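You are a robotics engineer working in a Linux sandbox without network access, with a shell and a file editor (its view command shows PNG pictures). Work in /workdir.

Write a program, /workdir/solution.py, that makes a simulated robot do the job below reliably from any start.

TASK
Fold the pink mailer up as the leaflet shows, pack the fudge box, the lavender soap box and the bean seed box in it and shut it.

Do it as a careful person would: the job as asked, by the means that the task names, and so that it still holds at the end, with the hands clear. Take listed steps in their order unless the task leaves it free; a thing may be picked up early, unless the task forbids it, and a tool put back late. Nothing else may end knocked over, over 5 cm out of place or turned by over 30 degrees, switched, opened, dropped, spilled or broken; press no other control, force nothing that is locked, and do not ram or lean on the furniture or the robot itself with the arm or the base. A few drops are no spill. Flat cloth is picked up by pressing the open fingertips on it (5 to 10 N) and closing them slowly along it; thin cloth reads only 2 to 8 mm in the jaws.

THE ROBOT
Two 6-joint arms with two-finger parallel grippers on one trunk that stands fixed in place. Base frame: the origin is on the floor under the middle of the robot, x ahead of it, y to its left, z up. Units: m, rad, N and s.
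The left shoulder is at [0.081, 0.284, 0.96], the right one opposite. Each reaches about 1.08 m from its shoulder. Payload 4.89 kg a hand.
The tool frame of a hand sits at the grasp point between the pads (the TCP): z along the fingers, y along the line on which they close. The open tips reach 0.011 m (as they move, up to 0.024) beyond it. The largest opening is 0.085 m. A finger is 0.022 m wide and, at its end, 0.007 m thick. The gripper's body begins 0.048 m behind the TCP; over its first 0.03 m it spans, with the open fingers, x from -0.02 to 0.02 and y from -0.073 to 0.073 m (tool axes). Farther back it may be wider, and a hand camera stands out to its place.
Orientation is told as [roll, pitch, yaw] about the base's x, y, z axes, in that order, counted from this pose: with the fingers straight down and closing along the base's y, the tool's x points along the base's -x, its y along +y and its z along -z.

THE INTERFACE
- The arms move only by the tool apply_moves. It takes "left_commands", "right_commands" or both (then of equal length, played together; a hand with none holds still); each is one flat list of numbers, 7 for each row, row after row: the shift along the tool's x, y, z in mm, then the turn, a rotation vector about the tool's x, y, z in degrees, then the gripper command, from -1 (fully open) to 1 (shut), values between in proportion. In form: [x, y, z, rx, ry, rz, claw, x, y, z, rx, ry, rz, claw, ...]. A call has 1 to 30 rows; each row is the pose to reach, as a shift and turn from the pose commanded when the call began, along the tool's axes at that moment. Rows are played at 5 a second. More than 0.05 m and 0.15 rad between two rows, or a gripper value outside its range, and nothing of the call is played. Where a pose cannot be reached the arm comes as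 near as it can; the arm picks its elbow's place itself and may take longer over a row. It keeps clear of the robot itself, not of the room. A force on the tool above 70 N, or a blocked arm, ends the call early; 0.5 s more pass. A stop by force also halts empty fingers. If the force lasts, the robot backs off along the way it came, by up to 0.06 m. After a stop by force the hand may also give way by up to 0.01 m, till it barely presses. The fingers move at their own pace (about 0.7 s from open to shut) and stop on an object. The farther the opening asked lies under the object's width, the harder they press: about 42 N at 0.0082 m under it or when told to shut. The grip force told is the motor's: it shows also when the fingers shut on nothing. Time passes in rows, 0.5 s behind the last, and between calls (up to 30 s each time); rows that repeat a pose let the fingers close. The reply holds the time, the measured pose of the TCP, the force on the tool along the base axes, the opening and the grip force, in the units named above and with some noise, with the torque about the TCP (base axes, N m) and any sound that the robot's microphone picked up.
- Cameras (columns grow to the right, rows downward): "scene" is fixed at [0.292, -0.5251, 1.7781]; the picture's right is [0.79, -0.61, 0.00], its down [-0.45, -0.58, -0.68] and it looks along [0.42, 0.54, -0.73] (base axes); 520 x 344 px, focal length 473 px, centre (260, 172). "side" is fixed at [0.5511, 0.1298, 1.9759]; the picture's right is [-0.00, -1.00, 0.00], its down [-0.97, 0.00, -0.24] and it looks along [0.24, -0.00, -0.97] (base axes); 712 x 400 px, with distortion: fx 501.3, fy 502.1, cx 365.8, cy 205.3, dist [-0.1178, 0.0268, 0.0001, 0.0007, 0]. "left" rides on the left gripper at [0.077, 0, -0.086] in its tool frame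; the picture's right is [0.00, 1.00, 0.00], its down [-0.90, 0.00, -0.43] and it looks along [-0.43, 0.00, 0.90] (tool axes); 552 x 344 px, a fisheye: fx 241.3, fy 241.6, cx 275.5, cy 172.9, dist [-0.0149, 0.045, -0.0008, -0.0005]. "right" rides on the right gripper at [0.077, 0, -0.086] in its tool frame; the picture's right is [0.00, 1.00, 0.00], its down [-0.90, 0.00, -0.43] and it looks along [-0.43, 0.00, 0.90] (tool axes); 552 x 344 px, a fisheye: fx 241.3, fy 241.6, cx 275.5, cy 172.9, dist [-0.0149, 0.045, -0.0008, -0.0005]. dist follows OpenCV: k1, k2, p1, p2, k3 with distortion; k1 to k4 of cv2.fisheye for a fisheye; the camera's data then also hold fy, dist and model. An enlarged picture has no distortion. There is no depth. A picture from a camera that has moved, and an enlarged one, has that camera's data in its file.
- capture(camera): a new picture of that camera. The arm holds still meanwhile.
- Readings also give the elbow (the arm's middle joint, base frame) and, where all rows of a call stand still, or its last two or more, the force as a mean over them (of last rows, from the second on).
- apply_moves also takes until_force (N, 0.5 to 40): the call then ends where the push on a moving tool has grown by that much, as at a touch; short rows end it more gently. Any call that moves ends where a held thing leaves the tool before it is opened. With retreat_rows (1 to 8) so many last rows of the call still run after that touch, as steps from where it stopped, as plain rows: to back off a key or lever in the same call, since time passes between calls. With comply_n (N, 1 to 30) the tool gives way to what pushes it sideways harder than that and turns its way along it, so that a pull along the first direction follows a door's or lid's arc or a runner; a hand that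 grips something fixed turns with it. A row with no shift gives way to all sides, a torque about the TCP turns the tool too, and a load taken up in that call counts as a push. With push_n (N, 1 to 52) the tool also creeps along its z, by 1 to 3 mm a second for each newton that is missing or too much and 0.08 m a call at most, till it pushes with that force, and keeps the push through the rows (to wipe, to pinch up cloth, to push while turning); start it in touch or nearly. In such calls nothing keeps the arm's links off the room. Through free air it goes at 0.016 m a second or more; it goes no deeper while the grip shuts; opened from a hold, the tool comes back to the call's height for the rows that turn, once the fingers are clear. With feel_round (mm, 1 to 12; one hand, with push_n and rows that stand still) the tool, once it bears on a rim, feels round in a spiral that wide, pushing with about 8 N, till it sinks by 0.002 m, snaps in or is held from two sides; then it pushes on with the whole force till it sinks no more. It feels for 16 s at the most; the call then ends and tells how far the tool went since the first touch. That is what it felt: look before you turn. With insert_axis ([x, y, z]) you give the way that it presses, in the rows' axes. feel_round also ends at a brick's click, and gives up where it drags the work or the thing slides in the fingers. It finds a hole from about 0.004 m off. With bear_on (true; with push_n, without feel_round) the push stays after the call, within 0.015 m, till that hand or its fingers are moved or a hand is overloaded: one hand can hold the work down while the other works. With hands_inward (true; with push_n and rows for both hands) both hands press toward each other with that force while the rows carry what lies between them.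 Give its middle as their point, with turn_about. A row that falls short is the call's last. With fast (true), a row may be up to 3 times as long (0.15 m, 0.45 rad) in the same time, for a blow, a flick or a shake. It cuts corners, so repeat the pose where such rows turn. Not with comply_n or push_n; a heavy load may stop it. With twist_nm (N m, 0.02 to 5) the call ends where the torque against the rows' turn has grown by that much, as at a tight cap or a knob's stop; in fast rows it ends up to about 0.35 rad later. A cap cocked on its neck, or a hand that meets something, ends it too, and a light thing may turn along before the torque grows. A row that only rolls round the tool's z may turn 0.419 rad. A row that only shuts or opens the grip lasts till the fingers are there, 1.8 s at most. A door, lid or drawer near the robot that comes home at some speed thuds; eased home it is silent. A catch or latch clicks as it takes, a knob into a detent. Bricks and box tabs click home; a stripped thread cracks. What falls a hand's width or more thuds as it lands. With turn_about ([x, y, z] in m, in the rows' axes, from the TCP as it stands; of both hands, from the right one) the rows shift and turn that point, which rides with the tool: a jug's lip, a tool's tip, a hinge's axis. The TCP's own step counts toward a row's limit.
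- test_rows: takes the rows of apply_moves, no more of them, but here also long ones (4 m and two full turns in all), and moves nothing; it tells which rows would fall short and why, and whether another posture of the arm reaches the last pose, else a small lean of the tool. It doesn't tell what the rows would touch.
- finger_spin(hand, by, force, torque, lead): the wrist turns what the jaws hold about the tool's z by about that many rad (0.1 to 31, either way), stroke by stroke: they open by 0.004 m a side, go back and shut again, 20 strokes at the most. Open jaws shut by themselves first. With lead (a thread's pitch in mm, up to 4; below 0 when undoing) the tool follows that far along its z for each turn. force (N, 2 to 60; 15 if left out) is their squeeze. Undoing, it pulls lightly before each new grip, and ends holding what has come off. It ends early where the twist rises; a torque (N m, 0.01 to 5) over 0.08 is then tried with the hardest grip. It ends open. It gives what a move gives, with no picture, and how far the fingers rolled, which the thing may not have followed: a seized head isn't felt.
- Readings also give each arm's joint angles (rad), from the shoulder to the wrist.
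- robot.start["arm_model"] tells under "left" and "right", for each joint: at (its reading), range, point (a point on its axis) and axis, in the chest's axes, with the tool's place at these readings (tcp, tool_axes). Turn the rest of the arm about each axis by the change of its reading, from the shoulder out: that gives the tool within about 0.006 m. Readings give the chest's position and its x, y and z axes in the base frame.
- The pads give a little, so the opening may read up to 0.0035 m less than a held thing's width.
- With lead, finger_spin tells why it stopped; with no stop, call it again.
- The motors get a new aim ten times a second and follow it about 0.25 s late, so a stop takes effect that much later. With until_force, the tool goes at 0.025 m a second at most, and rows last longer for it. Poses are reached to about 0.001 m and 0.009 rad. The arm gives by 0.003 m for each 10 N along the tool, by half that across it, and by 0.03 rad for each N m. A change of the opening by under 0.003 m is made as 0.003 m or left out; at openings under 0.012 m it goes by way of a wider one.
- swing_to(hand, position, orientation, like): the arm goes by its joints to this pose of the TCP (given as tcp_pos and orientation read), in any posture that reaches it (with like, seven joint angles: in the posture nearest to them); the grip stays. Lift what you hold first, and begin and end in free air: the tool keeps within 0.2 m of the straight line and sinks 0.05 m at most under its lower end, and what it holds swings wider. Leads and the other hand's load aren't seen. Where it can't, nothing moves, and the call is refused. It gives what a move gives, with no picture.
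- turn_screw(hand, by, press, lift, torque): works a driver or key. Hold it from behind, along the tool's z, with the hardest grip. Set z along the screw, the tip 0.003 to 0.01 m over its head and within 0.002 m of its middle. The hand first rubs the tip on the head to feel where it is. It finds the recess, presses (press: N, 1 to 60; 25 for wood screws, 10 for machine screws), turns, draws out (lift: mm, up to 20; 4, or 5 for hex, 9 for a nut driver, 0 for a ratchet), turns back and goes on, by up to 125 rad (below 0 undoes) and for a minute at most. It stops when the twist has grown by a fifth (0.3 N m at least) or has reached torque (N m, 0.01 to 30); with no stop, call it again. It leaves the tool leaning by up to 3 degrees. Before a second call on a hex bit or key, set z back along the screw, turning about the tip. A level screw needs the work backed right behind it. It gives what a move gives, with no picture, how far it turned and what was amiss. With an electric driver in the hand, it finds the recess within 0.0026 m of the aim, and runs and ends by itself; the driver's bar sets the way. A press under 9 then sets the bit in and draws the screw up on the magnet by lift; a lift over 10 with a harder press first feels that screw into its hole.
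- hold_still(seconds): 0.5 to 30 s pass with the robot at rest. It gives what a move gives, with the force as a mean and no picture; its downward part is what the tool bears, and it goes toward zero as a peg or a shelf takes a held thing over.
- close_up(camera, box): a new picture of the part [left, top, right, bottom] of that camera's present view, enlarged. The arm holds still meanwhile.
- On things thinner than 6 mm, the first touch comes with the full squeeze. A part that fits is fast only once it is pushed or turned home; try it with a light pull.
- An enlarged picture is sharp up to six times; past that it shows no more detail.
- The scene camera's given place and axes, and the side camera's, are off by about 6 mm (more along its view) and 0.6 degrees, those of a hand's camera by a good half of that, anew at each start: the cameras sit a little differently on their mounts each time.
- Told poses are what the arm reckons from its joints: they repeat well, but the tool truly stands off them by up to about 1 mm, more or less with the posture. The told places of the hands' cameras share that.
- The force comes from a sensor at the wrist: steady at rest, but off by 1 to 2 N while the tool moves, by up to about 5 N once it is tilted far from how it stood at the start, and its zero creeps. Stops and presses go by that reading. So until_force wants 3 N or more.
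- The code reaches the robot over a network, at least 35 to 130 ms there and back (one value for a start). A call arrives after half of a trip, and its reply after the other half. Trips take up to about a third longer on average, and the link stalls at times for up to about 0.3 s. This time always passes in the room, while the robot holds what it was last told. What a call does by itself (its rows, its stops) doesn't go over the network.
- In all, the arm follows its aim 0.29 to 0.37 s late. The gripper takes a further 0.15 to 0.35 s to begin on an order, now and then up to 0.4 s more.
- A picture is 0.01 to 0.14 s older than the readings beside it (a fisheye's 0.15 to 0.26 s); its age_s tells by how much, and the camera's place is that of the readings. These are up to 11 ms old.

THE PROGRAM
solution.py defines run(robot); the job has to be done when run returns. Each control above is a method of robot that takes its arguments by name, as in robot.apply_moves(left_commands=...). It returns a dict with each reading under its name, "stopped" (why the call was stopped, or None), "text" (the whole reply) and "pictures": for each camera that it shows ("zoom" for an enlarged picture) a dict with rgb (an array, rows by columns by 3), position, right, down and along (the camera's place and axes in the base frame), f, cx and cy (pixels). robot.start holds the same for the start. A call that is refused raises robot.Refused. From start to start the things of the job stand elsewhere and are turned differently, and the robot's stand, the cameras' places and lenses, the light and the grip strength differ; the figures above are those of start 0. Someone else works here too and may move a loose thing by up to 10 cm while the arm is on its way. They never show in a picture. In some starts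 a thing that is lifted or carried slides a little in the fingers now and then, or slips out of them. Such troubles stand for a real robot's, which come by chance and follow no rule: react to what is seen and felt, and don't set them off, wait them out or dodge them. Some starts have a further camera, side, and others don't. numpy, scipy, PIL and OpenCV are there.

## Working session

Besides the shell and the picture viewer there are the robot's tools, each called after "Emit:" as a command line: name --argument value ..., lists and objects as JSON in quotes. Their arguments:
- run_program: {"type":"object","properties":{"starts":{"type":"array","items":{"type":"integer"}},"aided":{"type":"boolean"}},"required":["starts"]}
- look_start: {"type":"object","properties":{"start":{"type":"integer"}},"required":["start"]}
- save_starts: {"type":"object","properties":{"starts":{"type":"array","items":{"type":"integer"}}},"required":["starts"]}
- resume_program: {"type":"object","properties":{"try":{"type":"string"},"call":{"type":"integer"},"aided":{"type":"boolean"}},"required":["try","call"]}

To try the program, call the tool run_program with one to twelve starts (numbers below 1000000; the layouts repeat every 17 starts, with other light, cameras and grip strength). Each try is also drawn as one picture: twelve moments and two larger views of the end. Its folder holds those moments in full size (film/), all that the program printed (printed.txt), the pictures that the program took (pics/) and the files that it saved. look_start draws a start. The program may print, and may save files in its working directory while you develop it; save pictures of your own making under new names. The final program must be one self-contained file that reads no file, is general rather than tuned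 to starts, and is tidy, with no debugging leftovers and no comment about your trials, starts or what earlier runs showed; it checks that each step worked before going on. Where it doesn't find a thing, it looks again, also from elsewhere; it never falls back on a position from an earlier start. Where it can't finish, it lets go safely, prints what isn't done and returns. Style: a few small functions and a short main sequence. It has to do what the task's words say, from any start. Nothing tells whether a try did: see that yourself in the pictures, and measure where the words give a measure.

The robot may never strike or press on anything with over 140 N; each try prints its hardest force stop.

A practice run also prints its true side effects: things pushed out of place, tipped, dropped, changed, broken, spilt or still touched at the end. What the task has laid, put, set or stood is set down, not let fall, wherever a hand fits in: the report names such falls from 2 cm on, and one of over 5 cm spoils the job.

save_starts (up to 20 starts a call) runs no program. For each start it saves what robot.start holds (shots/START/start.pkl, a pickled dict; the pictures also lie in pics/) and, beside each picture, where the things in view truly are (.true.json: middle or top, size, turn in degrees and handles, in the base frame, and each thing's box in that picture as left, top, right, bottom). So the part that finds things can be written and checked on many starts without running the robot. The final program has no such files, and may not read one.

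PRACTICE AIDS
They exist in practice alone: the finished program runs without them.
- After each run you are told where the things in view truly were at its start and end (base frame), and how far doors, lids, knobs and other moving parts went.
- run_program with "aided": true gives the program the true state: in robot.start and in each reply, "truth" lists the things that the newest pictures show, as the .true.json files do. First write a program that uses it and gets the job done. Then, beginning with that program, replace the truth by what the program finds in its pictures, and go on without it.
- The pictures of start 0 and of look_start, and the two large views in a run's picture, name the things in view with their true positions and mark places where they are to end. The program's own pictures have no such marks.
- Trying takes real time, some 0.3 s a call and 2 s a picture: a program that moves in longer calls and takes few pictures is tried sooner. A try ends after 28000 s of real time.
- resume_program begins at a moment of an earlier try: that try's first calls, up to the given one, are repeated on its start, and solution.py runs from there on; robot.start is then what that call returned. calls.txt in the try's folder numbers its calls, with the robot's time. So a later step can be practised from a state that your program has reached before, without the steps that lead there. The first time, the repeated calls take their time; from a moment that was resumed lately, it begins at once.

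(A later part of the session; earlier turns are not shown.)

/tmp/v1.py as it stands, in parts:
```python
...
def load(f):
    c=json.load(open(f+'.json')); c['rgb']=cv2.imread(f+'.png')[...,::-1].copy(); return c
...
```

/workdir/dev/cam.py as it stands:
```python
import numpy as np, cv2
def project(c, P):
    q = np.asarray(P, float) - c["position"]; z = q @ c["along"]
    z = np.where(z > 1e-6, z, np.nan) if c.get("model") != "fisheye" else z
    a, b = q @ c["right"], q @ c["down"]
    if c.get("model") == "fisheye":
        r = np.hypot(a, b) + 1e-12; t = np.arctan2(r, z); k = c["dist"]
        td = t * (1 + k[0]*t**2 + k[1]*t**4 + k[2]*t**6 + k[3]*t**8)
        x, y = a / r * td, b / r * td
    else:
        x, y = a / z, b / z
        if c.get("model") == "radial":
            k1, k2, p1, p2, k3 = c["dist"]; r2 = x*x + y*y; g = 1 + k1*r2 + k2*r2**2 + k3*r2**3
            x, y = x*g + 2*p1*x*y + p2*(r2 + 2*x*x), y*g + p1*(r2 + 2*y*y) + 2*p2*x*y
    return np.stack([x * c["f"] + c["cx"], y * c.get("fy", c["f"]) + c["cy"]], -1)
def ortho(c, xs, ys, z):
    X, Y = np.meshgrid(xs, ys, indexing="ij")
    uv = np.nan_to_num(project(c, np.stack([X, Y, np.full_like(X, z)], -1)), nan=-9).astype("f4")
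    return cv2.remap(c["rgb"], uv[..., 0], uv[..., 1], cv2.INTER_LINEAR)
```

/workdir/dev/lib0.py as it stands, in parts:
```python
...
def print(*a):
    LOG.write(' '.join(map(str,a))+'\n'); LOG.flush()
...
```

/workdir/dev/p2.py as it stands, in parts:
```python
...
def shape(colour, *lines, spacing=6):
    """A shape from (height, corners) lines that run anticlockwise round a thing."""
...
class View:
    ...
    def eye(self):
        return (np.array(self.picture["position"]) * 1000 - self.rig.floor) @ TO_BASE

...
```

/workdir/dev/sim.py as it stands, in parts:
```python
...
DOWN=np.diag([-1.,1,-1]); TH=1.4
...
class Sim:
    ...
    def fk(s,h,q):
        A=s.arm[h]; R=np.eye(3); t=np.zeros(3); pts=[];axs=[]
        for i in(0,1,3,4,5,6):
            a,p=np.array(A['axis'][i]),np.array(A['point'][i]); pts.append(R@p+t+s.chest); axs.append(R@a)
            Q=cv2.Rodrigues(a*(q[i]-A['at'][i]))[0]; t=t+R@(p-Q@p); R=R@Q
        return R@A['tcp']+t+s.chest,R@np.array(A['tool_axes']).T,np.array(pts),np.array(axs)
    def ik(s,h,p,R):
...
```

Emit:
run_program --starts '[8,12,21,30,15,14,2,17]' --aided true

```text
start 8: the program ran to its end; ended at 67 s after 44 calls; force stops 0; side effects: none; picture: runs/031_start8/film.png
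truly, at the start (base frame, m): pink mailer middle [0.778, -0.01, 0.741], turned 137.0 degrees; fudge box middle [0.734, 0.336, 0.749], turned 85.0 degrees; pink mailer inside top [0.775, -0.013, 0.743], turned 137.0 degrees; lavender soap box middle [0.728, -0.367, 0.749], turned 162.0 degrees; bean seed box middle [0.975, -0.235, 0.749], turned -51.0 degrees; pink mailer right inner wall middle [0.632, 0.126, 0.741], turned to 0.0 degrees (shut 90.0, open 0.0); pink mailer left lid wing middle [0.743, -0.209, 0.741], turned to 0.0 degrees (shut 90.0, open 0.0); pink mailer right wall top middle [0.657, 0.102, 0.741], turned to 0.0 degrees (shut 90.0, open 0.0); pink mailer tuck flap middle [0.608, -0.193, 0.741], turned to -0.0 degrees (shut 90.0, open 0.0); pink mailer right outer wall middle [0.683, 0.079, 0.741], turned to -0.0 degrees (shut 90.0, open 0.0); pink mailer right back ear middle [0.634, 0.009, 0.741], turned to 0.0 degrees (shut 90.0, open 0.0); pink mailer lid middle [0.663, -0.134, 0.741], turned to -0.0 degrees (shut 90.0, open 0.0); pink mailer right front ear middle [0.749, 0.133, 0.741], turned to -0.0 degrees (shut 90.0, open 0.0); pink mailer left back ear middle [0.808, -0.152, 0.741], turned to 0.0 degrees (shut 90.0, open 0.0); pink mailer right lid wing middle [0.582, -0.059, 0.741], turned to 0.0 degrees (shut 90.0, open 0.0); pink mailer back wall middle [0.72, -0.073, 0.741], turned to -0.0 degrees (shut 90.0, open 0.0)
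truly, at the end (base frame, m): pink mailer middle [0.778, -0.01, 0.741], turned 137.0 degrees; fudge box middle [0.734, 0.336, 0.749], turned 85.0 degrees; pink mailer inside top [0.775, -0.013, 0.743], turned 137.0 degrees; lavender soap box middle [0.728, -0.367, 0.749], turned 162.0 degrees; bean seed box middle [0.975, -0.235, 0.749], turned -51.0 degrees; pink mailer tuck flap middle [0.608, -0.193, 0.741], turned to -0.0 degrees (shut 90.0, open 0.0); pink mailer left lid wing middle [0.743, -0.209, 0.741], turned to 0.0 degrees (shut 90.0, open 0.0); pink mailer right inner wall middle [0.632, 0.126, 0.741], turned to 0.0 degrees (shut 90.0, open 0.0); pink mailer lid middle [0.663, -0.134, 0.741], turned to -0.0 degrees (shut 90.0, open 0.0); pink mailer right wall top middle [0.657, 0.102, 0.741], turned to 0.0 degrees (shut 90.0, open 0.0); pink mailer right lid wing middle [0.582, -0.059, 0.741], turned to 0.0 degrees (shut 90.0, open 0.0); pink mailer right front ear middle [0.749, 0.133, 0.741], turned to -0.0 degrees (shut 90.0, open 0.0); pink mailer right outer wall middle [0.683, 0.079, 0.741], turned to -0.0 degrees (shut 90.0, open 0.0); pink mailer left back ear middle [0.808, -0.152, 0.741], turned to 0.0 degrees (shut 90.0, open 0.0); pink mailer back wall middle [0.72, -0.073, 0.741], turned to -0.0 degrees (shut 90.0, open 0.0); pink mailer right back ear middle [0.634, 0.009, 0.741], turned to 0.0 degrees (shut 90.0, open 0.0)
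truly, parts that move: pink mailer right inner wall turns from 90 (shut) to 0 (open) degrees: 0 at the start, 0 to 0 on the way, 0 at the end; pink mailer left lid wing turns from 90 (shut) to 0 (open) degrees: 0 at the start, 0 to 0 on the way, 0 at the end; pink mailer right wall top turns from 90 (shut) to 0 (open) degrees: 0 at the start, 0 to 0 on the way, 0 at the end; pink mailer tuck flap turns from 90 (shut) to 0 (open) degrees: -0 at the start, -0 to -0 on the way, -0 at the end; pink mailer right outer wall turns from 90 (shut) to 0 (open) degrees: -0 at the start, -0 to -0 on the way, -0 at the end; pink mailer right back ear turns from 90 (shut) to 0 (open) degrees: 0 at the start, 0 to 0 on the way, 0 at the end; pink mailer lid turns from 90 (shut) to 0 (open) degrees: -0 at the start, -0 to -0 on the way, -0 at the end; pink mailer right front ear turns from 90 (shut) to 0 (open) degrees: -0 at the start, -0 to -0 on the way, -0 at the end

start 12: the program ran to its end; ended at 66 s after 43 calls; force stops 0; side effects: none; picture: runs/031_start12/film.png
truly, at the start (base frame, m): pink mailer middle [0.754, -0.017, 0.741], turned -103.0 degrees; fudge box middle [0.946, 0.263, 0.749], turned -136.0 degrees; pink mailer inside top [0.758, -0.018, 0.743], turned -103.0 degrees; lavender soap box middle [0.959, -0.273, 0.749], turned -30.0 degrees; bean seed box middle [0.711, -0.418, 0.749], turned 158.0 degrees; pink mailer left front ear middle [0.699, 0.118, 0.741], turned to -0.0 degrees (shut 90.0, open 0.0); pink mailer front wall middle [0.671, 0.002, 0.741], turned to 0.0 degrees (shut 90.0, open 0.0); pink mailer right inner wall middle [0.709, -0.211, 0.741], turned to 0.0 degrees (shut 90.0, open 0.0); pink mailer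 left wall top middle [0.791, 0.144, 0.741], turned to 0.0 degrees (shut 90.0, open 0.0); pink mailer left outer wall middle [0.783, 0.11, 0.741], turned to -0.0 degrees (shut 90.0, open 0.0); pink mailer left inner wall middle [0.799, 0.177, 0.741], turned to 0.0 degrees (shut 90.0, open 0.0); pink mailer right wall top middle [0.717, -0.178, 0.741], turned to 0.0 degrees (shut 90.0, open 0.0); pink mailer right front ear middle [0.645, -0.114, 0.741], turned to -0.0 degrees (shut 90.0, open 0.0); pink mailer right outer wall middle [0.725, -0.144, 0.741], turned to -0.0 degrees (shut 90.0, open 0.0)
truly, at the end (base frame, m): pink mailer middle [0.754, -0.017, 0.741], turned -103.0 degrees; fudge box middle [0.946, 0.263, 0.749], turned -136.0 degrees; pink mailer inside top [0.758, -0.018, 0.743], turned -103.0 degrees; lavender soap box middle [0.959, -0.273, 0.749], turned -30.0 degrees; bean seed box middle [0.711, -0.418, 0.749], turned 158.0 degrees; pink mailer right inner wall middle [0.709, -0.211, 0.741], turned to 0.0 degrees (shut 90.0, open 0.0); pink mailer right wall top middle [0.717, -0.178, 0.741], turned to 0.0 degrees (shut 90.0, open 0.0); pink mailer right front ear middle [0.645, -0.114, 0.741], turned to -0.0 degrees (shut 90.0, open 0.0); pink mailer right outer wall middle [0.725, -0.144, 0.741], turned to -0.0 degrees (shut 90.0, open 0.0); pink mailer left front ear middle [0.699, 0.118, 0.741], turned to -0.0 degrees (shut 90.0, open 0.0); pink mailer left inner wall middle [0.799, 0.177, 0.741], turned to 0.0 degrees (shut 90.0, open 0.0); pink mailer left wall top middle [0.791, 0.144, 0.741], turned to 0.0 degrees (shut 90.0, open 0.0); pink mailer right back ear middle [0.809, -0.152, 0.741], turned to 0.0 degrees (shut 90.0, open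 0.0); pink mailer left outer wall middle [0.783, 0.11, 0.741], turned to -0.0 degrees (shut 90.0, open 0.0); pink mailer front wall middle [0.671, 0.002, 0.741], turned to 0.0 degrees (shut 90.0, open 0.0)
truly, parts that move: pink mailer left front ear turns from 90 (shut) to 0 (open) degrees: -0 at the start, -0 to -0 on the way, -0 at the end; pink mailer front wall turns from 90 (shut) to 0 (open) degrees: 0 at the start, 0 to 0 on the way, 0 at the end; pink mailer right inner wall turns from 90 (shut) to 0 (open) degrees: 0 at the start, 0 to 0 on the way, 0 at the end; pink mailer left wall top turns from 90 (shut) to 0 (open) degrees: 0 at the start, 0 to 0 on the way, 0 at the end; pink mailer left outer wall turns from 90 (shut) to 0 (open) degrees: -0 at the start, -0 to -0 on the way, -0 at the end; pink mailer left inner wall turns from 90 (shut) to 0 (open) degrees: 0 at the start, 0 to 0 on the way, 0 at the end; pink mailer right wall top turns from 90 (shut) to 0 (open) degrees: 0 at the start, 0 to 0 on the way, 0 at the end; pink mailer right front ear turns from 90 (shut) to 0 (open) degrees: -0 at the start, -0 to -0 on the way, -0 at the end

start 21: the program ran to its end; ended at 61 s after 44 calls; force stops 0; side effects: none; picture: runs/031_start21/film.png
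truly, at the start (base frame, m): pink mailer middle [0.726, 0.084, 0.741], turned -127.0 degrees; fudge box middle [0.909, 0.363, 0.749], turned -40.0 degrees; pink mailer inside top [0.729, 0.081, 0.743], turned -127.0 degrees; lavender soap box middle [0.793, -0.363, 0.749], turned 120.0 degrees; bean seed box middle [0.803, -0.252, 0.749], turned 175.0 degrees; pink mailer left front ear middle [0.731, 0.229, 0.741], turned to -0.0 degrees (shut 90.0, open 0.0); pink mailer front wall middle [0.658, 0.135, 0.741], turned to 0.0 degrees (shut 90.0, open 0.0); pink mailer left outer wall middle [0.805, 0.187, 0.741], turned to -0.0 degrees (shut 90.0, open 0.0); pink mailer left wall top middle [0.826, 0.215, 0.741], turned to 0.0 degrees (shut 90.0, open 0.0); pink mailer right lid wing middle [0.795, -0.107, 0.741], turned to 0.0 degrees (shut 90.0, open 0.0); pink mailer left inner wall middle [0.846, 0.243, 0.741], turned to 0.0 degrees (shut 90.0, open 0.0); pink mailer right inner wall middle [0.606, -0.075, 0.741], turned to 0.0 degrees (shut 90.0, open 0.0); pink mailer right back ear middle [0.722, -0.062, 0.741], turned to 0.0 degrees (shut 90.0, open 0.0); pink mailer right wall top middle [0.627, -0.048, 0.741], turned to 0.0 degrees (shut 90.0, open 0.0); pink mailer left back ear middle [0.865, 0.128, 0.741], turned to 0.0 degrees (shut 90.0, open 0.0); pink mailer right front ear middle [0.588, 0.04, 0.741], turned to -0.0 degrees (shut 90.0, open 0.0)
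truly, at the end (base frame, m): pink mailer middle [0.726, 0.084, 0.741], turned -127.0 degrees; fudge box middle [0.909, 0.363, 0.749], turned -40.0 degrees; pink mailer inside top [0.729, 0.081, 0.743], turned -127.0 degrees; lavender soap box middle [0.793, -0.363, 0.749], turned 120.0 degrees; bean seed box middle [0.803, -0.252, 0.749], turned 175.0 degrees; pink mailer left front ear middle [0.731, 0.229, 0.741], turned to -0.0 degrees (shut 90.0, open 0.0); pink mailer front wall middle [0.658, 0.135, 0.741], turned to 0.0 degrees (shut 90.0, open 0.0); pink mailer right inner wall middle [0.606, -0.075, 0.741], turned to 0.0 degrees (shut 90.0, open 0.0); pink mailer left outer wall middle [0.805, 0.187, 0.741], turned to -0.0 degrees (shut 90.0, open 0.0); pink mailer left wall top middle [0.826, 0.215, 0.741], turned to 0.0 degrees (shut 90.0, open 0.0); pink mailer left inner wall middle [0.846, 0.243, 0.741], turned to 0.0 degrees (shut 90.0, open 0.0); pink mailer right front ear middle [0.588, 0.04, 0.741], turned to -0.0 degrees (shut 90.0, open 0.0); pink mailer right wall top middle [0.627, -0.048, 0.741], turned to 0.0 degrees (shut 90.0, open 0.0); pink mailer right back ear middle [0.722, -0.062, 0.741], turned to 0.0 degrees (shut 90.0, open 0.0); pink mailer right outer wall middle [0.648, -0.02, 0.741], turned to -0.0 degrees (shut 90.0, open 0.0); pink mailer right lid wing middle [0.795, -0.107, 0.741], turned to 0.0 degrees (shut 90.0, open 0.0)
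truly, parts that move: pink mailer left front ear turns from 90 (shut) to 0 (open) degrees: -0 at the start, -0 to -0 on the way, -0 at the end; pink mailer front wall turns from 90 (shut) to 0 (open) degrees: 0 at the start, 0 to 0 on the way, 0 at the end; pink mailer left outer wall turns from 90 (shut) to 0 (open) degrees: -0 at the start, -0 to -0 on the way, -0 at the end; pink mailer left wall top turns from 90 (shut) to 0 (open) degrees: 0 at the start, 0 to 0 on the way, 0 at the end; pink mailer right lid wing turns from 90 (shut) to 0 (open) degrees: 0 at the start, 0 to 0 on the way, 0 at the end; pink mailer left inner wall turns from 90 (shut) to 0 (open) degrees: 0 at the start, 0 to 0 on the way, 0 at the end; pink mailer right inner wall turns from 90 (shut) to 0 (open) degrees: 0 at the start, 0 to 0 on the way, 0 at the end; pink mailer right back ear turns from 90 (shut) to 0 (open) degrees: 0 at the start, 0 to 0 on the way, 0 at the end

start 30: the program ran to its end; ended at 63 s after 43 calls; force stops 0; side effects: none; picture: runs/031_start30/film.png
truly, at the start (base frame, m): pink mailer middle [0.799, -0.073, 0.741], turned 41.0 degrees; fudge box middle [0.736, 0.404, 0.749], turned 42.0 degrees; pink mailer inside top [0.797, -0.07, 0.743], turned 41.0 degrees; lavender soap box middle [0.765, -0.294, 0.749], turned -21.0 degrees; bean seed box middle [0.985, -0.315, 0.749], turned 162.0 degrees; pink mailer left inner wall middle [0.65, -0.204, 0.741], turned to 0.0 degrees (shut 90.0, open 0.0); pink mailer left wall top middle [0.675, -0.182, 0.741], turned to -0.0 degrees (shut 90.0, open 0.0); pink mailer tuck flap middle [0.635, 0.115, 0.741], turned to -0.0 degrees (shut 90.0, open 0.0); pink mailer left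 outer wall middle [0.702, -0.159, 0.741], turned to -0.0 degrees (shut 90.0, open 0.0); pink mailer left front ear middle [0.766, -0.215, 0.741], turned to -0.0 degrees (shut 90.0, open 0.0); pink mailer left lid wing middle [0.605, -0.018, 0.741], turned to 0.0 degrees (shut 90.0, open 0.0); pink mailer lid middle [0.688, 0.054, 0.741], turned to -0.0 degrees (shut 90.0, open 0.0); pink mailer left back ear middle [0.655, -0.088, 0.741], turned to 0.0 degrees (shut 90.0, open 0.0); pink mailer right lid wing middle [0.771, 0.127, 0.741], turned to 0.0 degrees (shut 90.0, open 0.0); pink mailer back wall middle [0.743, -0.009, 0.741], turned to -0.0 degrees (shut 90.0, open 0.0); pink mailer front wall middle [0.856, -0.137, 0.741], turned to 0.0 degrees (shut 90.0, open 0.0)
truly, at the end (base frame, m): pink mailer middle [0.799, -0.073, 0.741], turned 41.0 degrees; fudge box middle [0.736, 0.404, 0.749], turned 42.0 degrees; pink mailer inside top [0.797, -0.07, 0.743], turned 41.0 degrees; lavender soap box middle [0.765, -0.294, 0.749], turned -21.0 degrees; bean seed box middle [0.985, -0.315, 0.749], turned 162.0 degrees; pink mailer left inner wall middle [0.65, -0.204, 0.741], turned to 0.0 degrees (shut 90.0, open 0.0); pink mailer left wall top middle [0.675, -0.182, 0.741], turned to -0.0 degrees (shut 90.0, open 0.0); pink mailer left outer wall middle [0.702, -0.159, 0.741], turned to -0.0 degrees (shut 90.0, open 0.0); pink mailer tuck flap middle [0.635, 0.115, 0.741], turned to -0.0 degrees (shut 90.0, open 0.0); pink mailer left front ear middle [0.766, -0.215, 0.741], turned to -0.0 degrees (shut 90.0, open 0.0); pink mailer left back ear middle [0.655, -0.088, 0.741], turned to 0.0 degrees (shut 90.0, open 0.0); pink mailer right lid wing middle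 [0.771, 0.127, 0.741], turned to 0.0 degrees (shut 90.0, open 0.0); pink mailer lid middle [0.688, 0.054, 0.741], turned to -0.0 degrees (shut 90.0, open 0.0); pink mailer left lid wing middle [0.605, -0.018, 0.741], turned to 0.0 degrees (shut 90.0, open 0.0); pink mailer front wall middle [0.856, -0.137, 0.741], turned to 0.0 degrees (shut 90.0, open 0.0)
truly, parts that move: pink mailer left inner wall turns from 90 (shut) to 0 (open) degrees: 0 at the start, 0 to 0 on the way, 0 at the end; pink mailer left wall top turns from 90 (shut) to 0 (open) degrees: -0 at the start, -0 to -0 on the way, -0 at the end; pink mailer tuck flap turns from 90 (shut) to 0 (open) degrees: -0 at the start, -0 to -0 on the way, -0 at the end; pink mailer left outer wall turns from 90 (shut) to 0 (open) degrees: -0 at the start, -0 to -0 on the way, -0 at the end; pink mailer left front ear turns from 90 (shut) to 0 (open) degrees: -0 at the start, -0 to -0 on the way, -0 at the end; pink mailer left lid wing turns from 90 (shut) to 0 (open) degrees: 0 at the start, 0 to 0 on the way, 0 at the end; pink mailer lid turns from 90 (shut) to 0 (open) degrees: -0 at the start, -0 to -0 on the way, -0 at the end; pink mailer left back ear turns from 90 (shut) to 0 (open) degrees: 0 at the start, 0 to 0 on the way, 0 at the end

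start 15: the program ran to its end; ended at 61 s after 44 calls; force stops 0; side effects: none; picture: runs/031_start15/film.png
truly, at the start (base frame, m): pink mailer middle [0.819, 0.108, 0.741], turned 132.0 degrees; fudge box middle [0.748, 0.436, 0.749], turned -19.0 degrees; pink mailer inside top [0.816, 0.105, 0.743], turned 132.0 degrees; lavender soap box middle [0.81, -0.222, 0.749], turned 138.0 degrees; bean seed box middle [0.686, -0.264, 0.749], turned 63.0 degrees; pink mailer right inner wall middle [0.684, 0.254, 0.741], turned to 0.0 degrees (shut 90.0, open 0.0); pink mailer right wall top middle [0.707, 0.229, 0.741], turned to 0.0 degrees (shut 90.0, open 0.0); pink mailer right back ear middle [0.676, 0.138, 0.741], turned to 0.0 degrees (shut 90.0, open 0.0); pink mailer left lid wing middle [0.768, -0.088, 0.741], turned to 0.0 degrees (shut 90.0, open 0.0); pink mailer right outer wall middle [0.731, 0.203, 0.741], turned to -0.0 degrees (shut 90.0, open 0.0); pink mailer right lid wing middle [0.619, 0.074, 0.741], turned to 0.0 degrees (shut 90.0, open 0.0); pink mailer tuck flap middle [0.634, -0.061, 0.741], turned to -0.0 degrees (shut 90.0, open 0.0); pink mailer lid middle [0.694, -0.007, 0.741], turned to -0.0 degrees (shut 90.0, open 0.0); pink mailer right front ear middle [0.8, 0.252, 0.741], turned to -0.0 degrees (shut 90.0, open 0.0); pink mailer left back ear middle [0.837, -0.037, 0.741], turned to 0.0 degrees (shut 90.0, open 0.0); pink mailer back wall middle [0.755, 0.05, 0.741], turned to -0.0 degrees (shut 90.0, open 0.0)
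truly, at the end (base frame, m): pink mailer middle [0.819, 0.108, 0.741], turned 132.0 degrees; fudge box middle [0.748, 0.436, 0.749], turned -19.0 degrees; pink mailer inside top [0.816, 0.105, 0.743], turned 132.0 degrees; lavender soap box middle [0.81, -0.222, 0.749], turned 138.0 degrees; bean seed box middle [0.686, -0.264, 0.749], turned 63.0 degrees; pink mailer right inner wall middle [0.684, 0.254, 0.741], turned to 0.0 degrees (shut 90.0, open 0.0); pink mailer right wall top middle [0.707, 0.229, 0.741], turned to 0.0 degrees (shut 90.0, open 0.0); pink mailer right outer wall middle [0.731, 0.203, 0.741], turned to -0.0 degrees (shut 90.0, open 0.0); pink mailer right back ear middle [0.676, 0.138, 0.741], turned to 0.0 degrees (shut 90.0, open 0.0); pink mailer right front ear middle [0.8, 0.252, 0.741], turned to -0.0 degrees (shut 90.0, open 0.0); pink mailer right lid wing middle [0.619, 0.074, 0.741], turned to 0.0 degrees (shut 90.0, open 0.0); pink mailer tuck flap middle [0.634, -0.061, 0.741], turned to -0.0 degrees (shut 90.0, open 0.0); pink mailer left lid wing middle [0.768, -0.088, 0.741], turned to 0.0 degrees (shut 90.0, open 0.0); pink mailer back wall middle [0.755, 0.05, 0.741], turned to -0.0 degrees (shut 90.0, open 0.0); pink mailer lid middle [0.694, -0.007, 0.741], turned to -0.0 degrees (shut 90.0, open 0.0); pink mailer front wall middle [0.881, 0.165, 0.741], turned to 0.0 degrees (shut 90.0, open 0.0)
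truly, parts that move: pink mailer right inner wall turns from 90 (shut) to 0 (open) degrees: 0 at the start, 0 to 0 on the way, 0 at the end; pink mailer right wall top turns from 90 (shut) to 0 (open) degrees: 0 at the start, 0 to 0 on the way, 0 at the end; pink mailer right back ear turns from 90 (shut) to 0 (open) degrees: 0 at the start, 0 to 0 on the way, 0 at the end; pink mailer left lid wing turns from 90 (shut) to 0 (open) degrees: 0 at the start, 0 to 0 on the way, 0 at the end; pink mailer right outer wall turns from 90 (shut) to 0 (open) degrees: -0 at the start, -0 to -0 on the way, -0 at the end; pink mailer right lid wing turns from 90 (shut) to 0 (open) degrees: 0 at the start, 0 to 0 on the way, 0 at the end; pink mailer tuck flap turns from 90 (shut) to 0 (open) degrees: -0 at the start, -0 to -0 on the way, -0 at the end; pink mailer lid turns from 90 (shut) to 0 (open) degrees: -0 at the start, -0 to -0 on the way, -0 at the end

start 14: the program ran to its end; ended at 66 s after 44 calls; force stops 0; side effects: none; picture: runs/031_start14/film.png
truly, at the start (base frame, m): pink mailer middle [0.746, -0.151, 0.741], turned -86.0 degrees; fudge box middle [0.852, 0.16, 0.749], turned -26.0 degrees; pink mailer inside top [0.75, -0.151, 0.743], turned -86.0 degrees; lavender soap box middle [0.858, -0.377, 0.749], turned -63.0 degrees; bean seed box middle [0.782, -0.487, 0.749], turned 134.0 degrees; pink mailer right front ear middle [0.671, -0.276, 0.741], turned to -0.0 degrees (shut 90.0, open 0.0); pink mailer left inner wall middle [0.731, 0.048, 0.741], turned to 0.0 degrees (shut 90.0, open 0.0); pink mailer right inner wall middle [0.761, -0.349, 0.741], turned to 0.0 degrees (shut 90.0, open 0.0); pink mailer right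 wall top middle [0.759, -0.315, 0.741], turned to 0.0 degrees (shut 90.0, open 0.0); pink mailer left wall top middle [0.733, 0.013, 0.741], turned to 0.0 degrees (shut 90.0, open 0.0); pink mailer right outer wall middle [0.756, -0.281, 0.741], turned to -0.0 degrees (shut 90.0, open 0.0); pink mailer left outer wall middle [0.736, -0.021, 0.741], turned to -0.0 degrees (shut 90.0, open 0.0); pink mailer left front ear middle [0.653, -0.039, 0.741], turned to -0.0 degrees (shut 90.0, open 0.0); pink mailer front wall middle [0.661, -0.158, 0.741], turned to 0.0 degrees (shut 90.0, open 0.0); pink mailer left back ear middle [0.821, -0.026, 0.741], turned to 0.0 degrees (shut 90.0, open 0.0); pink mailer right back ear middle [0.839, -0.263, 0.741], turned to 0.0 degrees (shut 90.0, open 0.0)
truly, at the end (base frame, m): pink mailer middle [0.746, -0.151, 0.741], turned -86.0 degrees; fudge box middle [0.852, 0.16, 0.749], turned -26.0 degrees; pink mailer inside top [0.75, -0.151, 0.743], turned -86.0 degrees; lavender soap box middle [0.858, -0.377, 0.749], turned -63.0 degrees; bean seed box middle [0.782, -0.487, 0.749], turned 134.0 degrees; pink mailer right front ear middle [0.671, -0.276, 0.741], turned to -0.0 degrees (shut 90.0, open 0.0); pink mailer right inner wall middle [0.761, -0.349, 0.741], turned to 0.0 degrees (shut 90.0, open 0.0); pink mailer right wall top middle [0.759, -0.315, 0.741], turned to 0.0 degrees (shut 90.0, open 0.0); pink mailer right outer wall middle [0.756, -0.281, 0.741], turned to -0.0 degrees (shut 90.0, open 0.0); pink mailer front wall middle [0.661, -0.158, 0.741], turned to 0.0 degrees (shut 90.0, open 0.0); pink mailer right back ear middle [0.839, -0.263, 0.741], turned to 0.0 degrees (shut 90.0, open 0.0); pink mailer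 left front ear middle [0.653, -0.039, 0.741], turned to -0.0 degrees (shut 90.0, open 0.0); pink mailer back wall middle [0.832, -0.144, 0.741], turned to -0.0 degrees (shut 90.0, open 0.0); pink mailer left inner wall middle [0.731, 0.048, 0.741], turned to 0.0 degrees (shut 90.0, open 0.0); pink mailer right lid wing middle [0.924, -0.248, 0.741], turned to 0.0 degrees (shut 90.0, open 0.0)
truly, parts that move: pink mailer right front ear turns from 90 (shut) to 0 (open) degrees: -0 at the start, -0 to -0 on the way, -0 at the end; pink mailer left inner wall turns from 90 (shut) to 0 (open) degrees: 0 at the start, 0 to 0 on the way, 0 at the end; pink mailer right inner wall turns from 90 (shut) to 0 (open) degrees: 0 at the start, 0 to 0 on the way, 0 at the end; pink mailer right wall top turns from 90 (shut) to 0 (open) degrees: 0 at the start, 0 to 0 on the way, 0 at the end; pink mailer left wall top turns from 90 (shut) to 0 (open) degrees: 0 at the start, 0 to 0 on the way, 0 at the end; pink mailer right outer wall turns from 90 (shut) to 0 (open) degrees: -0 at the start, -0 to -0 on the way, -0 at the end; pink mailer left outer wall turns from 90 (shut) to 0 (open) degrees: -0 at the start, -0 to -0 on the way, -0 at the end; pink mailer left front ear turns from 90 (shut) to 0 (open) degrees: -0 at the start, -0 to -0 on the way, -0 at the end

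start 2: the program ran to its end; ended at 61 s after 44 calls; force stops 0; side effects: none; picture: runs/031_start2/film.png
truly, at the start (base frame, m): pink mailer middle [0.802, 0.104, 0.741], turned 43.0 degrees; fudge box middle [0.764, 0.496, 0.749], turned 164.0 degrees; pink mailer inside top [0.799, 0.107, 0.743], turned 43.0 degrees; lavender soap box middle [0.893, -0.162, 0.749], turned 142.0 degrees; bean seed box middle [0.885, -0.088, 0.749], turned 5.0 degrees; pink mailer tuck flap middle [0.633, 0.288, 0.741], turned to -0.0 degrees (shut 90.0, open 0.0); pink mailer right lid wing middle [0.769, 0.303, 0.741], turned to 0.0 degrees (shut 90.0, open 0.0); pink mailer lid middle [0.687, 0.229, 0.741], turned to -0.0 degrees (shut 90.0, open 0.0); pink mailer right back ear middle [0.833, 0.246, 0.741], turned to 0.0 degrees (shut 90.0, open 0.0); pink mailer back wall middle [0.744, 0.167, 0.741], turned to -0.0 degrees (shut 90.0, open 0.0); pink mailer left lid wing middle [0.606, 0.154, 0.741], turned to 0.0 degrees (shut 90.0, open 0.0); pink mailer left inner wall middle [0.655, -0.031, 0.741], turned to 0.0 degrees (shut 90.0, open 0.0); pink mailer left front ear middle [0.772, -0.038, 0.741], turned to -0.0 degrees (shut 90.0, open 0.0); pink mailer left wall top middle [0.681, -0.008, 0.741], turned to 0.0 degrees (shut 90.0, open 0.0); pink mailer left back ear middle [0.658, 0.085, 0.741], turned to 0.0 degrees (shut 90.0, open 0.0); pink mailer left outer wall middle [0.706, 0.016, 0.741], turned to -0.0 degrees (shut 90.0, open 0.0)
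truly, at the end (base frame, m): pink mailer middle [0.802, 0.104, 0.741], turned 43.0 degrees; fudge box middle [0.764, 0.496, 0.749], turned 164.0 degrees; pink mailer inside top [0.799, 0.107, 0.743], turned 43.0 degrees; lavender soap box middle [0.893, -0.162, 0.749], turned 142.0 degrees; bean seed box middle [0.885, -0.088, 0.749], turned 5.0 degrees; pink mailer tuck flap middle [0.633, 0.288, 0.741], turned to -0.0 degrees (shut 90.0, open 0.0); pink mailer lid middle [0.687, 0.229, 0.741], turned to -0.0 degrees (shut 90.0, open 0.0); pink mailer left lid wing middle [0.606, 0.154, 0.741], turned to 0.0 degrees (shut 90.0, open 0.0); pink mailer right lid wing middle [0.769, 0.303, 0.741], turned to 0.0 degrees (shut 90.0, open 0.0); pink mailer back wall middle [0.744, 0.167, 0.741], turned to -0.0 degrees (shut 90.0, open 0.0); pink mailer left back ear middle [0.658, 0.085, 0.741], turned to 0.0 degrees (shut 90.0, open 0.0); pink mailer right back ear middle [0.833, 0.246, 0.741], turned to 0.0 degrees (shut 90.0, open 0.0); pink mailer left inner wall middle [0.655, -0.031, 0.741], turned to 0.0 degrees (shut 90.0, open 0.0); pink mailer left wall top middle [0.681, -0.008, 0.741], turned to 0.0 degrees (shut 90.0, open 0.0); pink mailer left outer wall middle [0.706, 0.016, 0.741], turned to -0.0 degrees (shut 90.0, open 0.0); pink mailer right outer wall middle [0.898, 0.192, 0.741], turned to -0.0 degrees (shut 90.0, open 0.0)
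truly, parts that move: pink mailer tuck flap turns from 90 (shut) to 0 (open) degrees: -0 at the start, -0 to -0 on the way, -0 at the end; pink mailer right lid wing turns from 90 (shut) to 0 (open) degrees: 0 at the start, 0 to 0 on the way, 0 at the end; pink mailer lid turns from 90 (shut) to 0 (open) degrees: -0 at the start, -0 to -0 on the way, -0 at the end; pink mailer right back ear turns from 90 (shut) to 0 (open) degrees: 0 at the start, 0 to 0 on the way, 0 at the end; pink mailer back wall turns from 90 (shut) to 0 (open) degrees: -0 at the start, -0 to -0 on the way, -0 at the end; pink mailer left lid wing turns from 90 (shut) to 0 (open) degrees: 0 at the start, 0 to 0 on the way, 0 at the end; pink mailer left inner wall turns from 90 (shut) to 0 (open) degrees: 0 at the start, 0 to 0 on the way, 0 at the end; pink mailer left front ear turns from 90 (shut) to 0 (open) degrees: -0 at the start, -0 to -0 on the way, -0 at the end

start 17: the program ran to its end; ended at 45 s after 37 calls; force stops 0; side effects: none; picture: runs/031_start17/film.png
truly, at the start (base frame, m): pink mailer middle [0.796, 0.148, 0.741], turned -77.0 degrees; fudge box middle [0.816, 0.474, 0.749], turned -41.0 degrees; pink mailer inside top [0.8, 0.149, 0.743], turned -77.0 degrees; lavender soap box middle [0.84, -0.193, 0.749], turned -71.0 degrees; bean seed box middle [0.925, -0.216, 0.749], turned 3.0 degrees; pink mailer left front ear middle [0.687, 0.244, 0.741], turned to -0.0 degrees (shut 90.0, open 0.0); pink mailer right inner wall middle [0.841, -0.046, 0.741], turned to 0.0 degrees (shut 90.0, open 0.0); pink mailer left inner wall middle [0.75, 0.341, 0.741], turned to 0.0 degrees (shut 90.0, open 0.0); pink mailer right front ear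 middle [0.741, 0.013, 0.741], turned to -0.0 degrees (shut 90.0, open 0.0); pink mailer left wall top middle [0.758, 0.308, 0.741], turned to 0.0 degrees (shut 90.0, open 0.0); pink mailer right wall top middle [0.834, -0.013, 0.741], turned to 0.0 degrees (shut 90.0, open 0.0); pink mailer left outer wall middle [0.766, 0.274, 0.741], turned to -0.0 degrees (shut 90.0, open 0.0); pink mailer right outer wall middle [0.826, 0.021, 0.741], turned to -0.0 degrees (shut 90.0, open 0.0); pink mailer front wall middle [0.713, 0.128, 0.741], turned to 0.0 degrees (shut 90.0, open 0.0); pink mailer left back ear middle [0.85, 0.283, 0.741], turned to 0.0 degrees (shut 90.0, open 0.0)
truly, at the end (base frame, m): pink mailer middle [0.796, 0.148, 0.741], turned -77.0 degrees; fudge box middle [0.816, 0.474, 0.749], turned -41.0 degrees; pink mailer inside top [0.8, 0.149, 0.743], turned -77.0 degrees; lavender soap box middle [0.84, -0.193, 0.749], turned -71.0 degrees; bean seed box middle [0.925, -0.216, 0.749], turned 3.0 degrees; pink mailer left inner wall middle [0.75, 0.341, 0.741], turned to 0.0 degrees (shut 90.0, open 0.0); pink mailer left wall top middle [0.758, 0.308, 0.741], turned to 0.0 degrees (shut 90.0, open 0.0); pink mailer left outer wall middle [0.766, 0.274, 0.741], turned to -0.0 degrees (shut 90.0, open 0.0); pink mailer left front ear middle [0.687, 0.244, 0.741], turned to -0.0 degrees (shut 90.0, open 0.0); pink mailer left back ear middle [0.85, 0.283, 0.741], turned to 0.0 degrees (shut 90.0, open 0.0); pink mailer left lid wing middle [0.936, 0.294, 0.741], turned to 0.0 degrees (shut 90.0, open 0.0); pink mailer front wall middle [0.713, 0.128, 0.741], turned to 0.0 degrees (shut 90.0, open 0.0); pink mailer back wall middle [0.879, 0.167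, 0.741], turned to -0.0 degrees (shut 90.0, open 0.0); pink mailer lid middle [0.961, 0.187, 0.741], turned to -0.0 degrees (shut 90.0, open 0.0)
truly, parts that move: pink mailer left front ear turns from 90 (shut) to 0 (open) degrees: -0 at the start, -0 to -0 on the way, -0 at the end; pink mailer right inner wall turns from 90 (shut) to 0 (open) degrees: 0 at the start, 0 to 0 on the way, 0 at the end; pink mailer left inner wall turns from 90 (shut) to 0 (open) degrees: 0 at the start, 0 to 0 on the way, 0 at the end; pink mailer right front ear turns from 90 (shut) to 0 (open) degrees: -0 at the start, -0 to -0 on the way, -0 at the end; pink mailer left wall top turns from 90 (shut) to 0 (open) degrees: 0 at the start, 0 to 0 on the way, 0 at the end; pink mailer right wall top turns from 90 (shut) to 0 (open) degrees: 0 at the start, 0 to 0 on the way, 0 at the end; pink mailer left outer wall turns from 90 (shut) to 0 (open) degrees: -0 at the start, -0 to -0 on the way, -0 at the end; pink mailer right outer wall turns from 90 (shut) to 0 (open) degrees: -0 at the start, -0 to -0 on the way, -0 at the end
a hand met something (stopped in row 10 (right hand): the arm was blocked (forearm on something outside); the commanded pose is now the measured one)
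```

```bash
cd /workdir; tail -4 runs/031_start17/calls.txt | cut -c1-400; ls runs/031_start17/film runs/031_start17/pics | tr '\n' ' '; python3 - <<'E'
import json,glob,numpy as np
np.set_printoptions(precision=2,suppress=True,linewidth=200)
for d in sorted(glob.glob('runs/031*')):
    o=json.load(open(d+'/out.json')); print(d,[np.array([x for x in a if not isinstance(x,str) and x is not None]) for a in o['touch']])
print(json.load(open('runs/031_start8/out.json'))['touch'][0][2])
import cv2
f=sorted(glob.glob('runs/031_start17/film/*'))
cv2.imwrite('my/m.png',np.hstack([cv2.resize(cv2.imread(x),(640,420)) for x in f[-3:]]))
E
```

```text
34 37.8 s apply_moves
35 40.6 s apply_moves
36 42.1 s apply_moves
37 45.0 s apply_moves
runs/031_start17/film: 00_0s.png 01_6s.png 02_6s.png 03_13s.png 04_19s.png 05_24s.png 06_24s.png 07_30s.png 08_38s.png 09_45s.png 10_45s.png 11_45s.png  runs/031_start17/pics: 000_left.json 000_left.png 000_right.json 000_right.png 000_scene.json 000_scene.png 000_side.json 000_side.png 004_right.json 004_right.png 005_left.json 005_left.png 010_right.json 010_right.png 011_left.json 011_left.png 016_right.json 016_right.png 017_left.json 017_left.png 022_right.json 022_right.png 023_left.json 023_left.png 027_left.json 027_left.png 032_right.json 032_right.png 037_right.json 037_right.png runs/031_start12 [array([ -1.32,   0.7 ,  -1.32,   7.  , 619.35,  -0.1 ]), array([ -0.62,   0.9 ,  -0.62,   7.  , 620.13,  -1.  ])]
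runs/031_start14 [array([ -0.12,   1.2 ,  -0.22,   7.1 , 620.2 ,  -1.5 ]), array([ -0.42,  -0.1 ,  -0.52,   6.1 , 619.95,  -1.9 ])]
runs/031_start15 [array([ -0.22,   1.2 ,  -0.32,   7.4 , 570.3 ,  -2.1 ]), array([ -0.42,   1.3 ,  -0.52,   7.5 , 569.65,  -1.1 ])]
runs/031_start17 []
runs/031_start2 [array([  0.18,   1.9 ,   0.08,   7.8 , 570.4 ,  -0.3 ]), array([ -0.32,   1.5 ,  -0.32,   7.2 , 570.03,  -0.9 ])]
runs/031_start21 [array([ -0.12,   0.6 ,  -0.12,   7.  , 569.93,  -0.8 ]), array([ -0.62,   0.8 ,  -0.62,   7.  , 569.78,  -0.9 ])]
runs/031_start30 [array([ -0.42,   1.3 ,  -0.42,   7.4 , 620.05,  -0.2 ]), array([ -0.62,   0.5 ,  -0.72,   6.7 , 620.22,  -1.2 ])]
runs/031_start8 [array([ -0.32,   1.6 ,  -0.32,   7.2 , 619.95,  -1.9 ]), array([  0.08,   0.3 ,   0.08,   6.9 , 620.25,  -1.  ])]
stopped in row 11 (right hand): the force on the tool changed by as much as was asked; the commanded pose now lies on the row's line, as far along as the tool got
```

View /workdir/my/m.png

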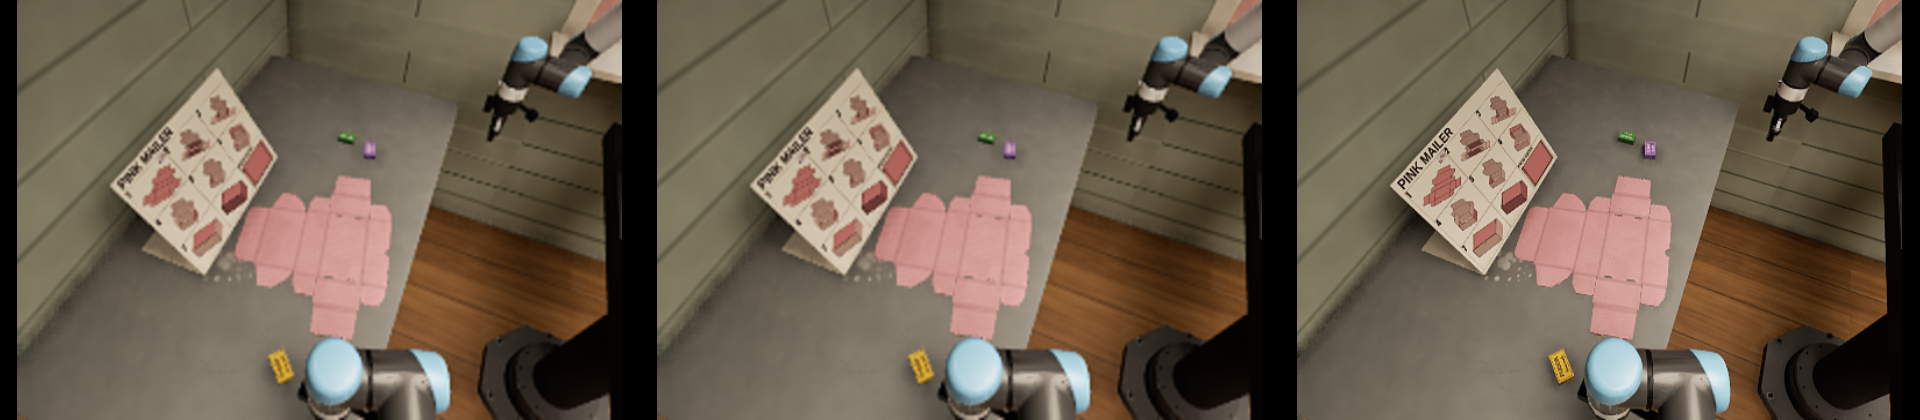

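```bash
cd /workdir; python3 - <<'E'
import cv2,numpy as np,json
ims=[]
for s in(17,34,51,9,13,26):
    i=cv2.imread(f'shots/{s}/pics/000_scene.png'); c=json.load(open(f'shots/{s}/pics/000_scene.json')); print(s,c['position'],i.shape)
    i=cv2.resize(i,None,fx=1.2,fy=1.2); o=np.zeros((420,640,3),'u1'); h,w=min(420,i.shape[0]),min(640,i.shape[1]); o[:h,:w]=i[:h,:w]; cv2.putText(o,str(s),(4,18),0,0.6,(0,255,255),2); ims.append(o)
cv2.imwrite('my/m.png',np.vstack([np.hstack(ims[:3]),np.hstack(ims[3:])]))
E
```

```text
17 [0.6486, 0.6639, 1.5906] (344, 520, 3)
34 [0.6475, 0.709, 1.5492] (344, 520, 3)
51 [0.6218, 0.8519, 1.3598] (344, 520, 3)
9 [0.7189, 0.7065, 1.3772] (344, 520, 3)
13 [1.2386, 0.9268, 1.7293] (344, 520, 3)
26 [0.5096, 0.6213, 1.9275] (344, 520, 3)
```

View /workdir/my/m.png

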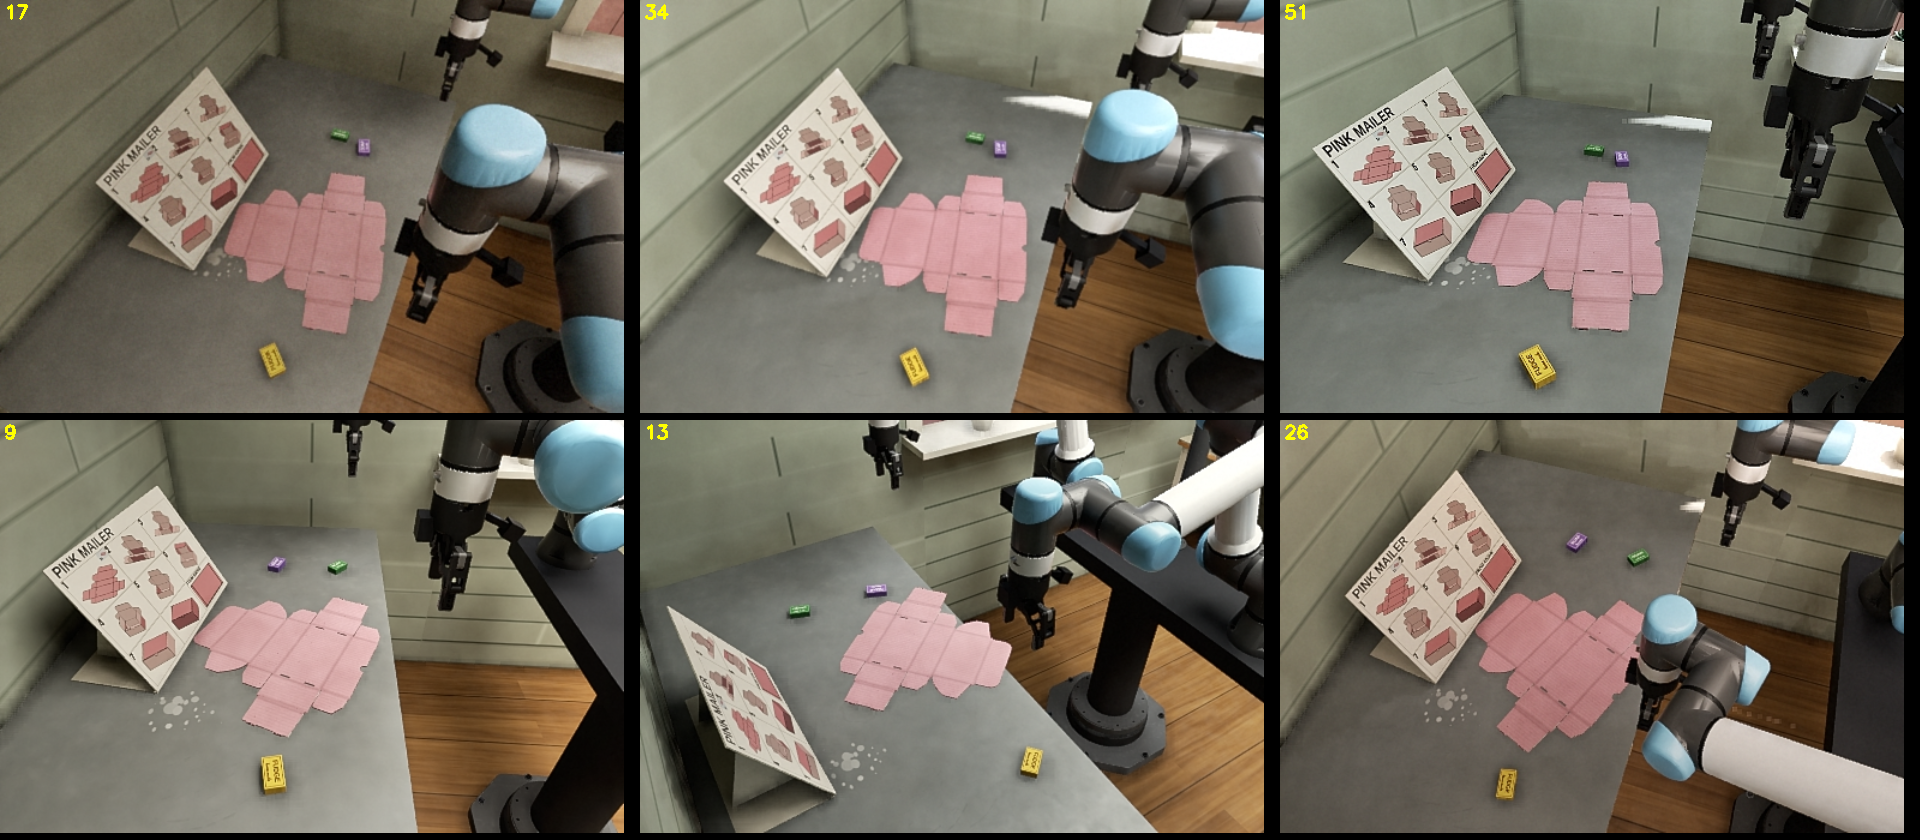

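```bash
cd /workdir; cat > /tmp/w.py <<'E'
import sys; sys.path.insert(0,'/tmp'); sys.path.insert(0,'/workdir/dev')
from col import *
from scipy.optimize import least_squares
np.set_printoptions(precision=3,suppress=True)
def hit(s,px,ax,val):
    c=pickle.load(open(f'/workdir/shots/{s}/start.pkl','rb'))['pictures']['scene']; px=np.array(px)/1.2
    def P(t): return np.insert(t,ax,val)
    t0=np.delete(np.array([0.5,-0.5,0.8]),ax)
    return P(least_squares(lambda t:project(c,P(t))-px,t0).x)
w=hit(17,(480,213),2,0); print('wall',w,'table corner',hit(17,(268,55),2,.74))
b=hit(17,(556,33),1,w[1]); print('sill back',b,'front',hit(17,(548,62),2,b[2]))
w=hit(26,(1740-1280,660-420),2,0); print(w)
w=hit(9,(450,661-420),2,0); print('wall9',w,hit(9,(378,530-420),2,.74))
b=hit(26,(1742-1280,425-420),1,w[1]); print(b,hit(26,(1737-1280,450-420),2,b[2]))
from sim import *
S=Sim((593,10),-90,565)
for u,v,z in((520,690,40),(460,595,40),(430,550,40),(400,500,40),(400,500,-12),(300,500,-12),(450,900,10),(490,780,10)):
    S.ik('right',np.array([v,-u,740+z+24])/1000,DOWN); print(u,v,z,S.fk('right',S.q['right'])[2][2:].round(2).tolist())
E
python3 /tmp/w.py
```

```text
wall [ 0.323 -0.735  0.   ] table corner [ 1.333 -0.536  0.74 ]
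sill back [ 0.395 -0.735  0.927] front [ 0.41  -0.555  0.927]
[ 0.302 -0.626  0.   ]
wall9 [ 0.154 -0.863  0.   ] [ 0.573 -0.684  0.74 ]
[ 0.525 -0.863  0.866] [ 0.52  -0.748  0.866]
520 690 40 [[0.28, -0.5, 1.31], [0.55, -0.6, 1.05], [0.6, -0.48, 1.05], [0.69, -0.52, 0.95]]
460 595 40 [[0.22, -0.47, 1.35], [0.46, -0.55, 1.05], [0.5, -0.43, 1.05], [0.59, -0.46, 0.95]]
430 550 40 [[0.19, -0.45, 1.36], [0.42, -0.52, 1.05], [0.45, -0.4, 1.05], [0.55, -0.43, 0.95]]
400 500 40 [[0.16, -0.44, 1.37], [0.37, -0.5, 1.05], [0.4, -0.37, 1.05], [0.5, -0.4, 0.95]]
400 500 -12 [[0.22, -0.46, 1.35], [0.37, -0.5, 0.99], [0.4, -0.37, 0.99], [0.5, -0.4, 0.89]]
300 500 -12 [[0.23, -0.42, 1.35], [0.4, -0.42, 0.99], [0.4, -0.3, 0.99], [0.5, -0.3, 0.89]]
450 900 10 [[0.42, -0.48, 1.17], [0.78, -0.56, 1.02], [0.8, -0.43, 1.02], [0.9, -0.45, 0.92]]
490 780 10 [[0.35, -0.5, 1.26], [0.65, -0.58, 1.02], [0.68, -0.46, 1.02], [0.78, -0.49, 0.92]]
```

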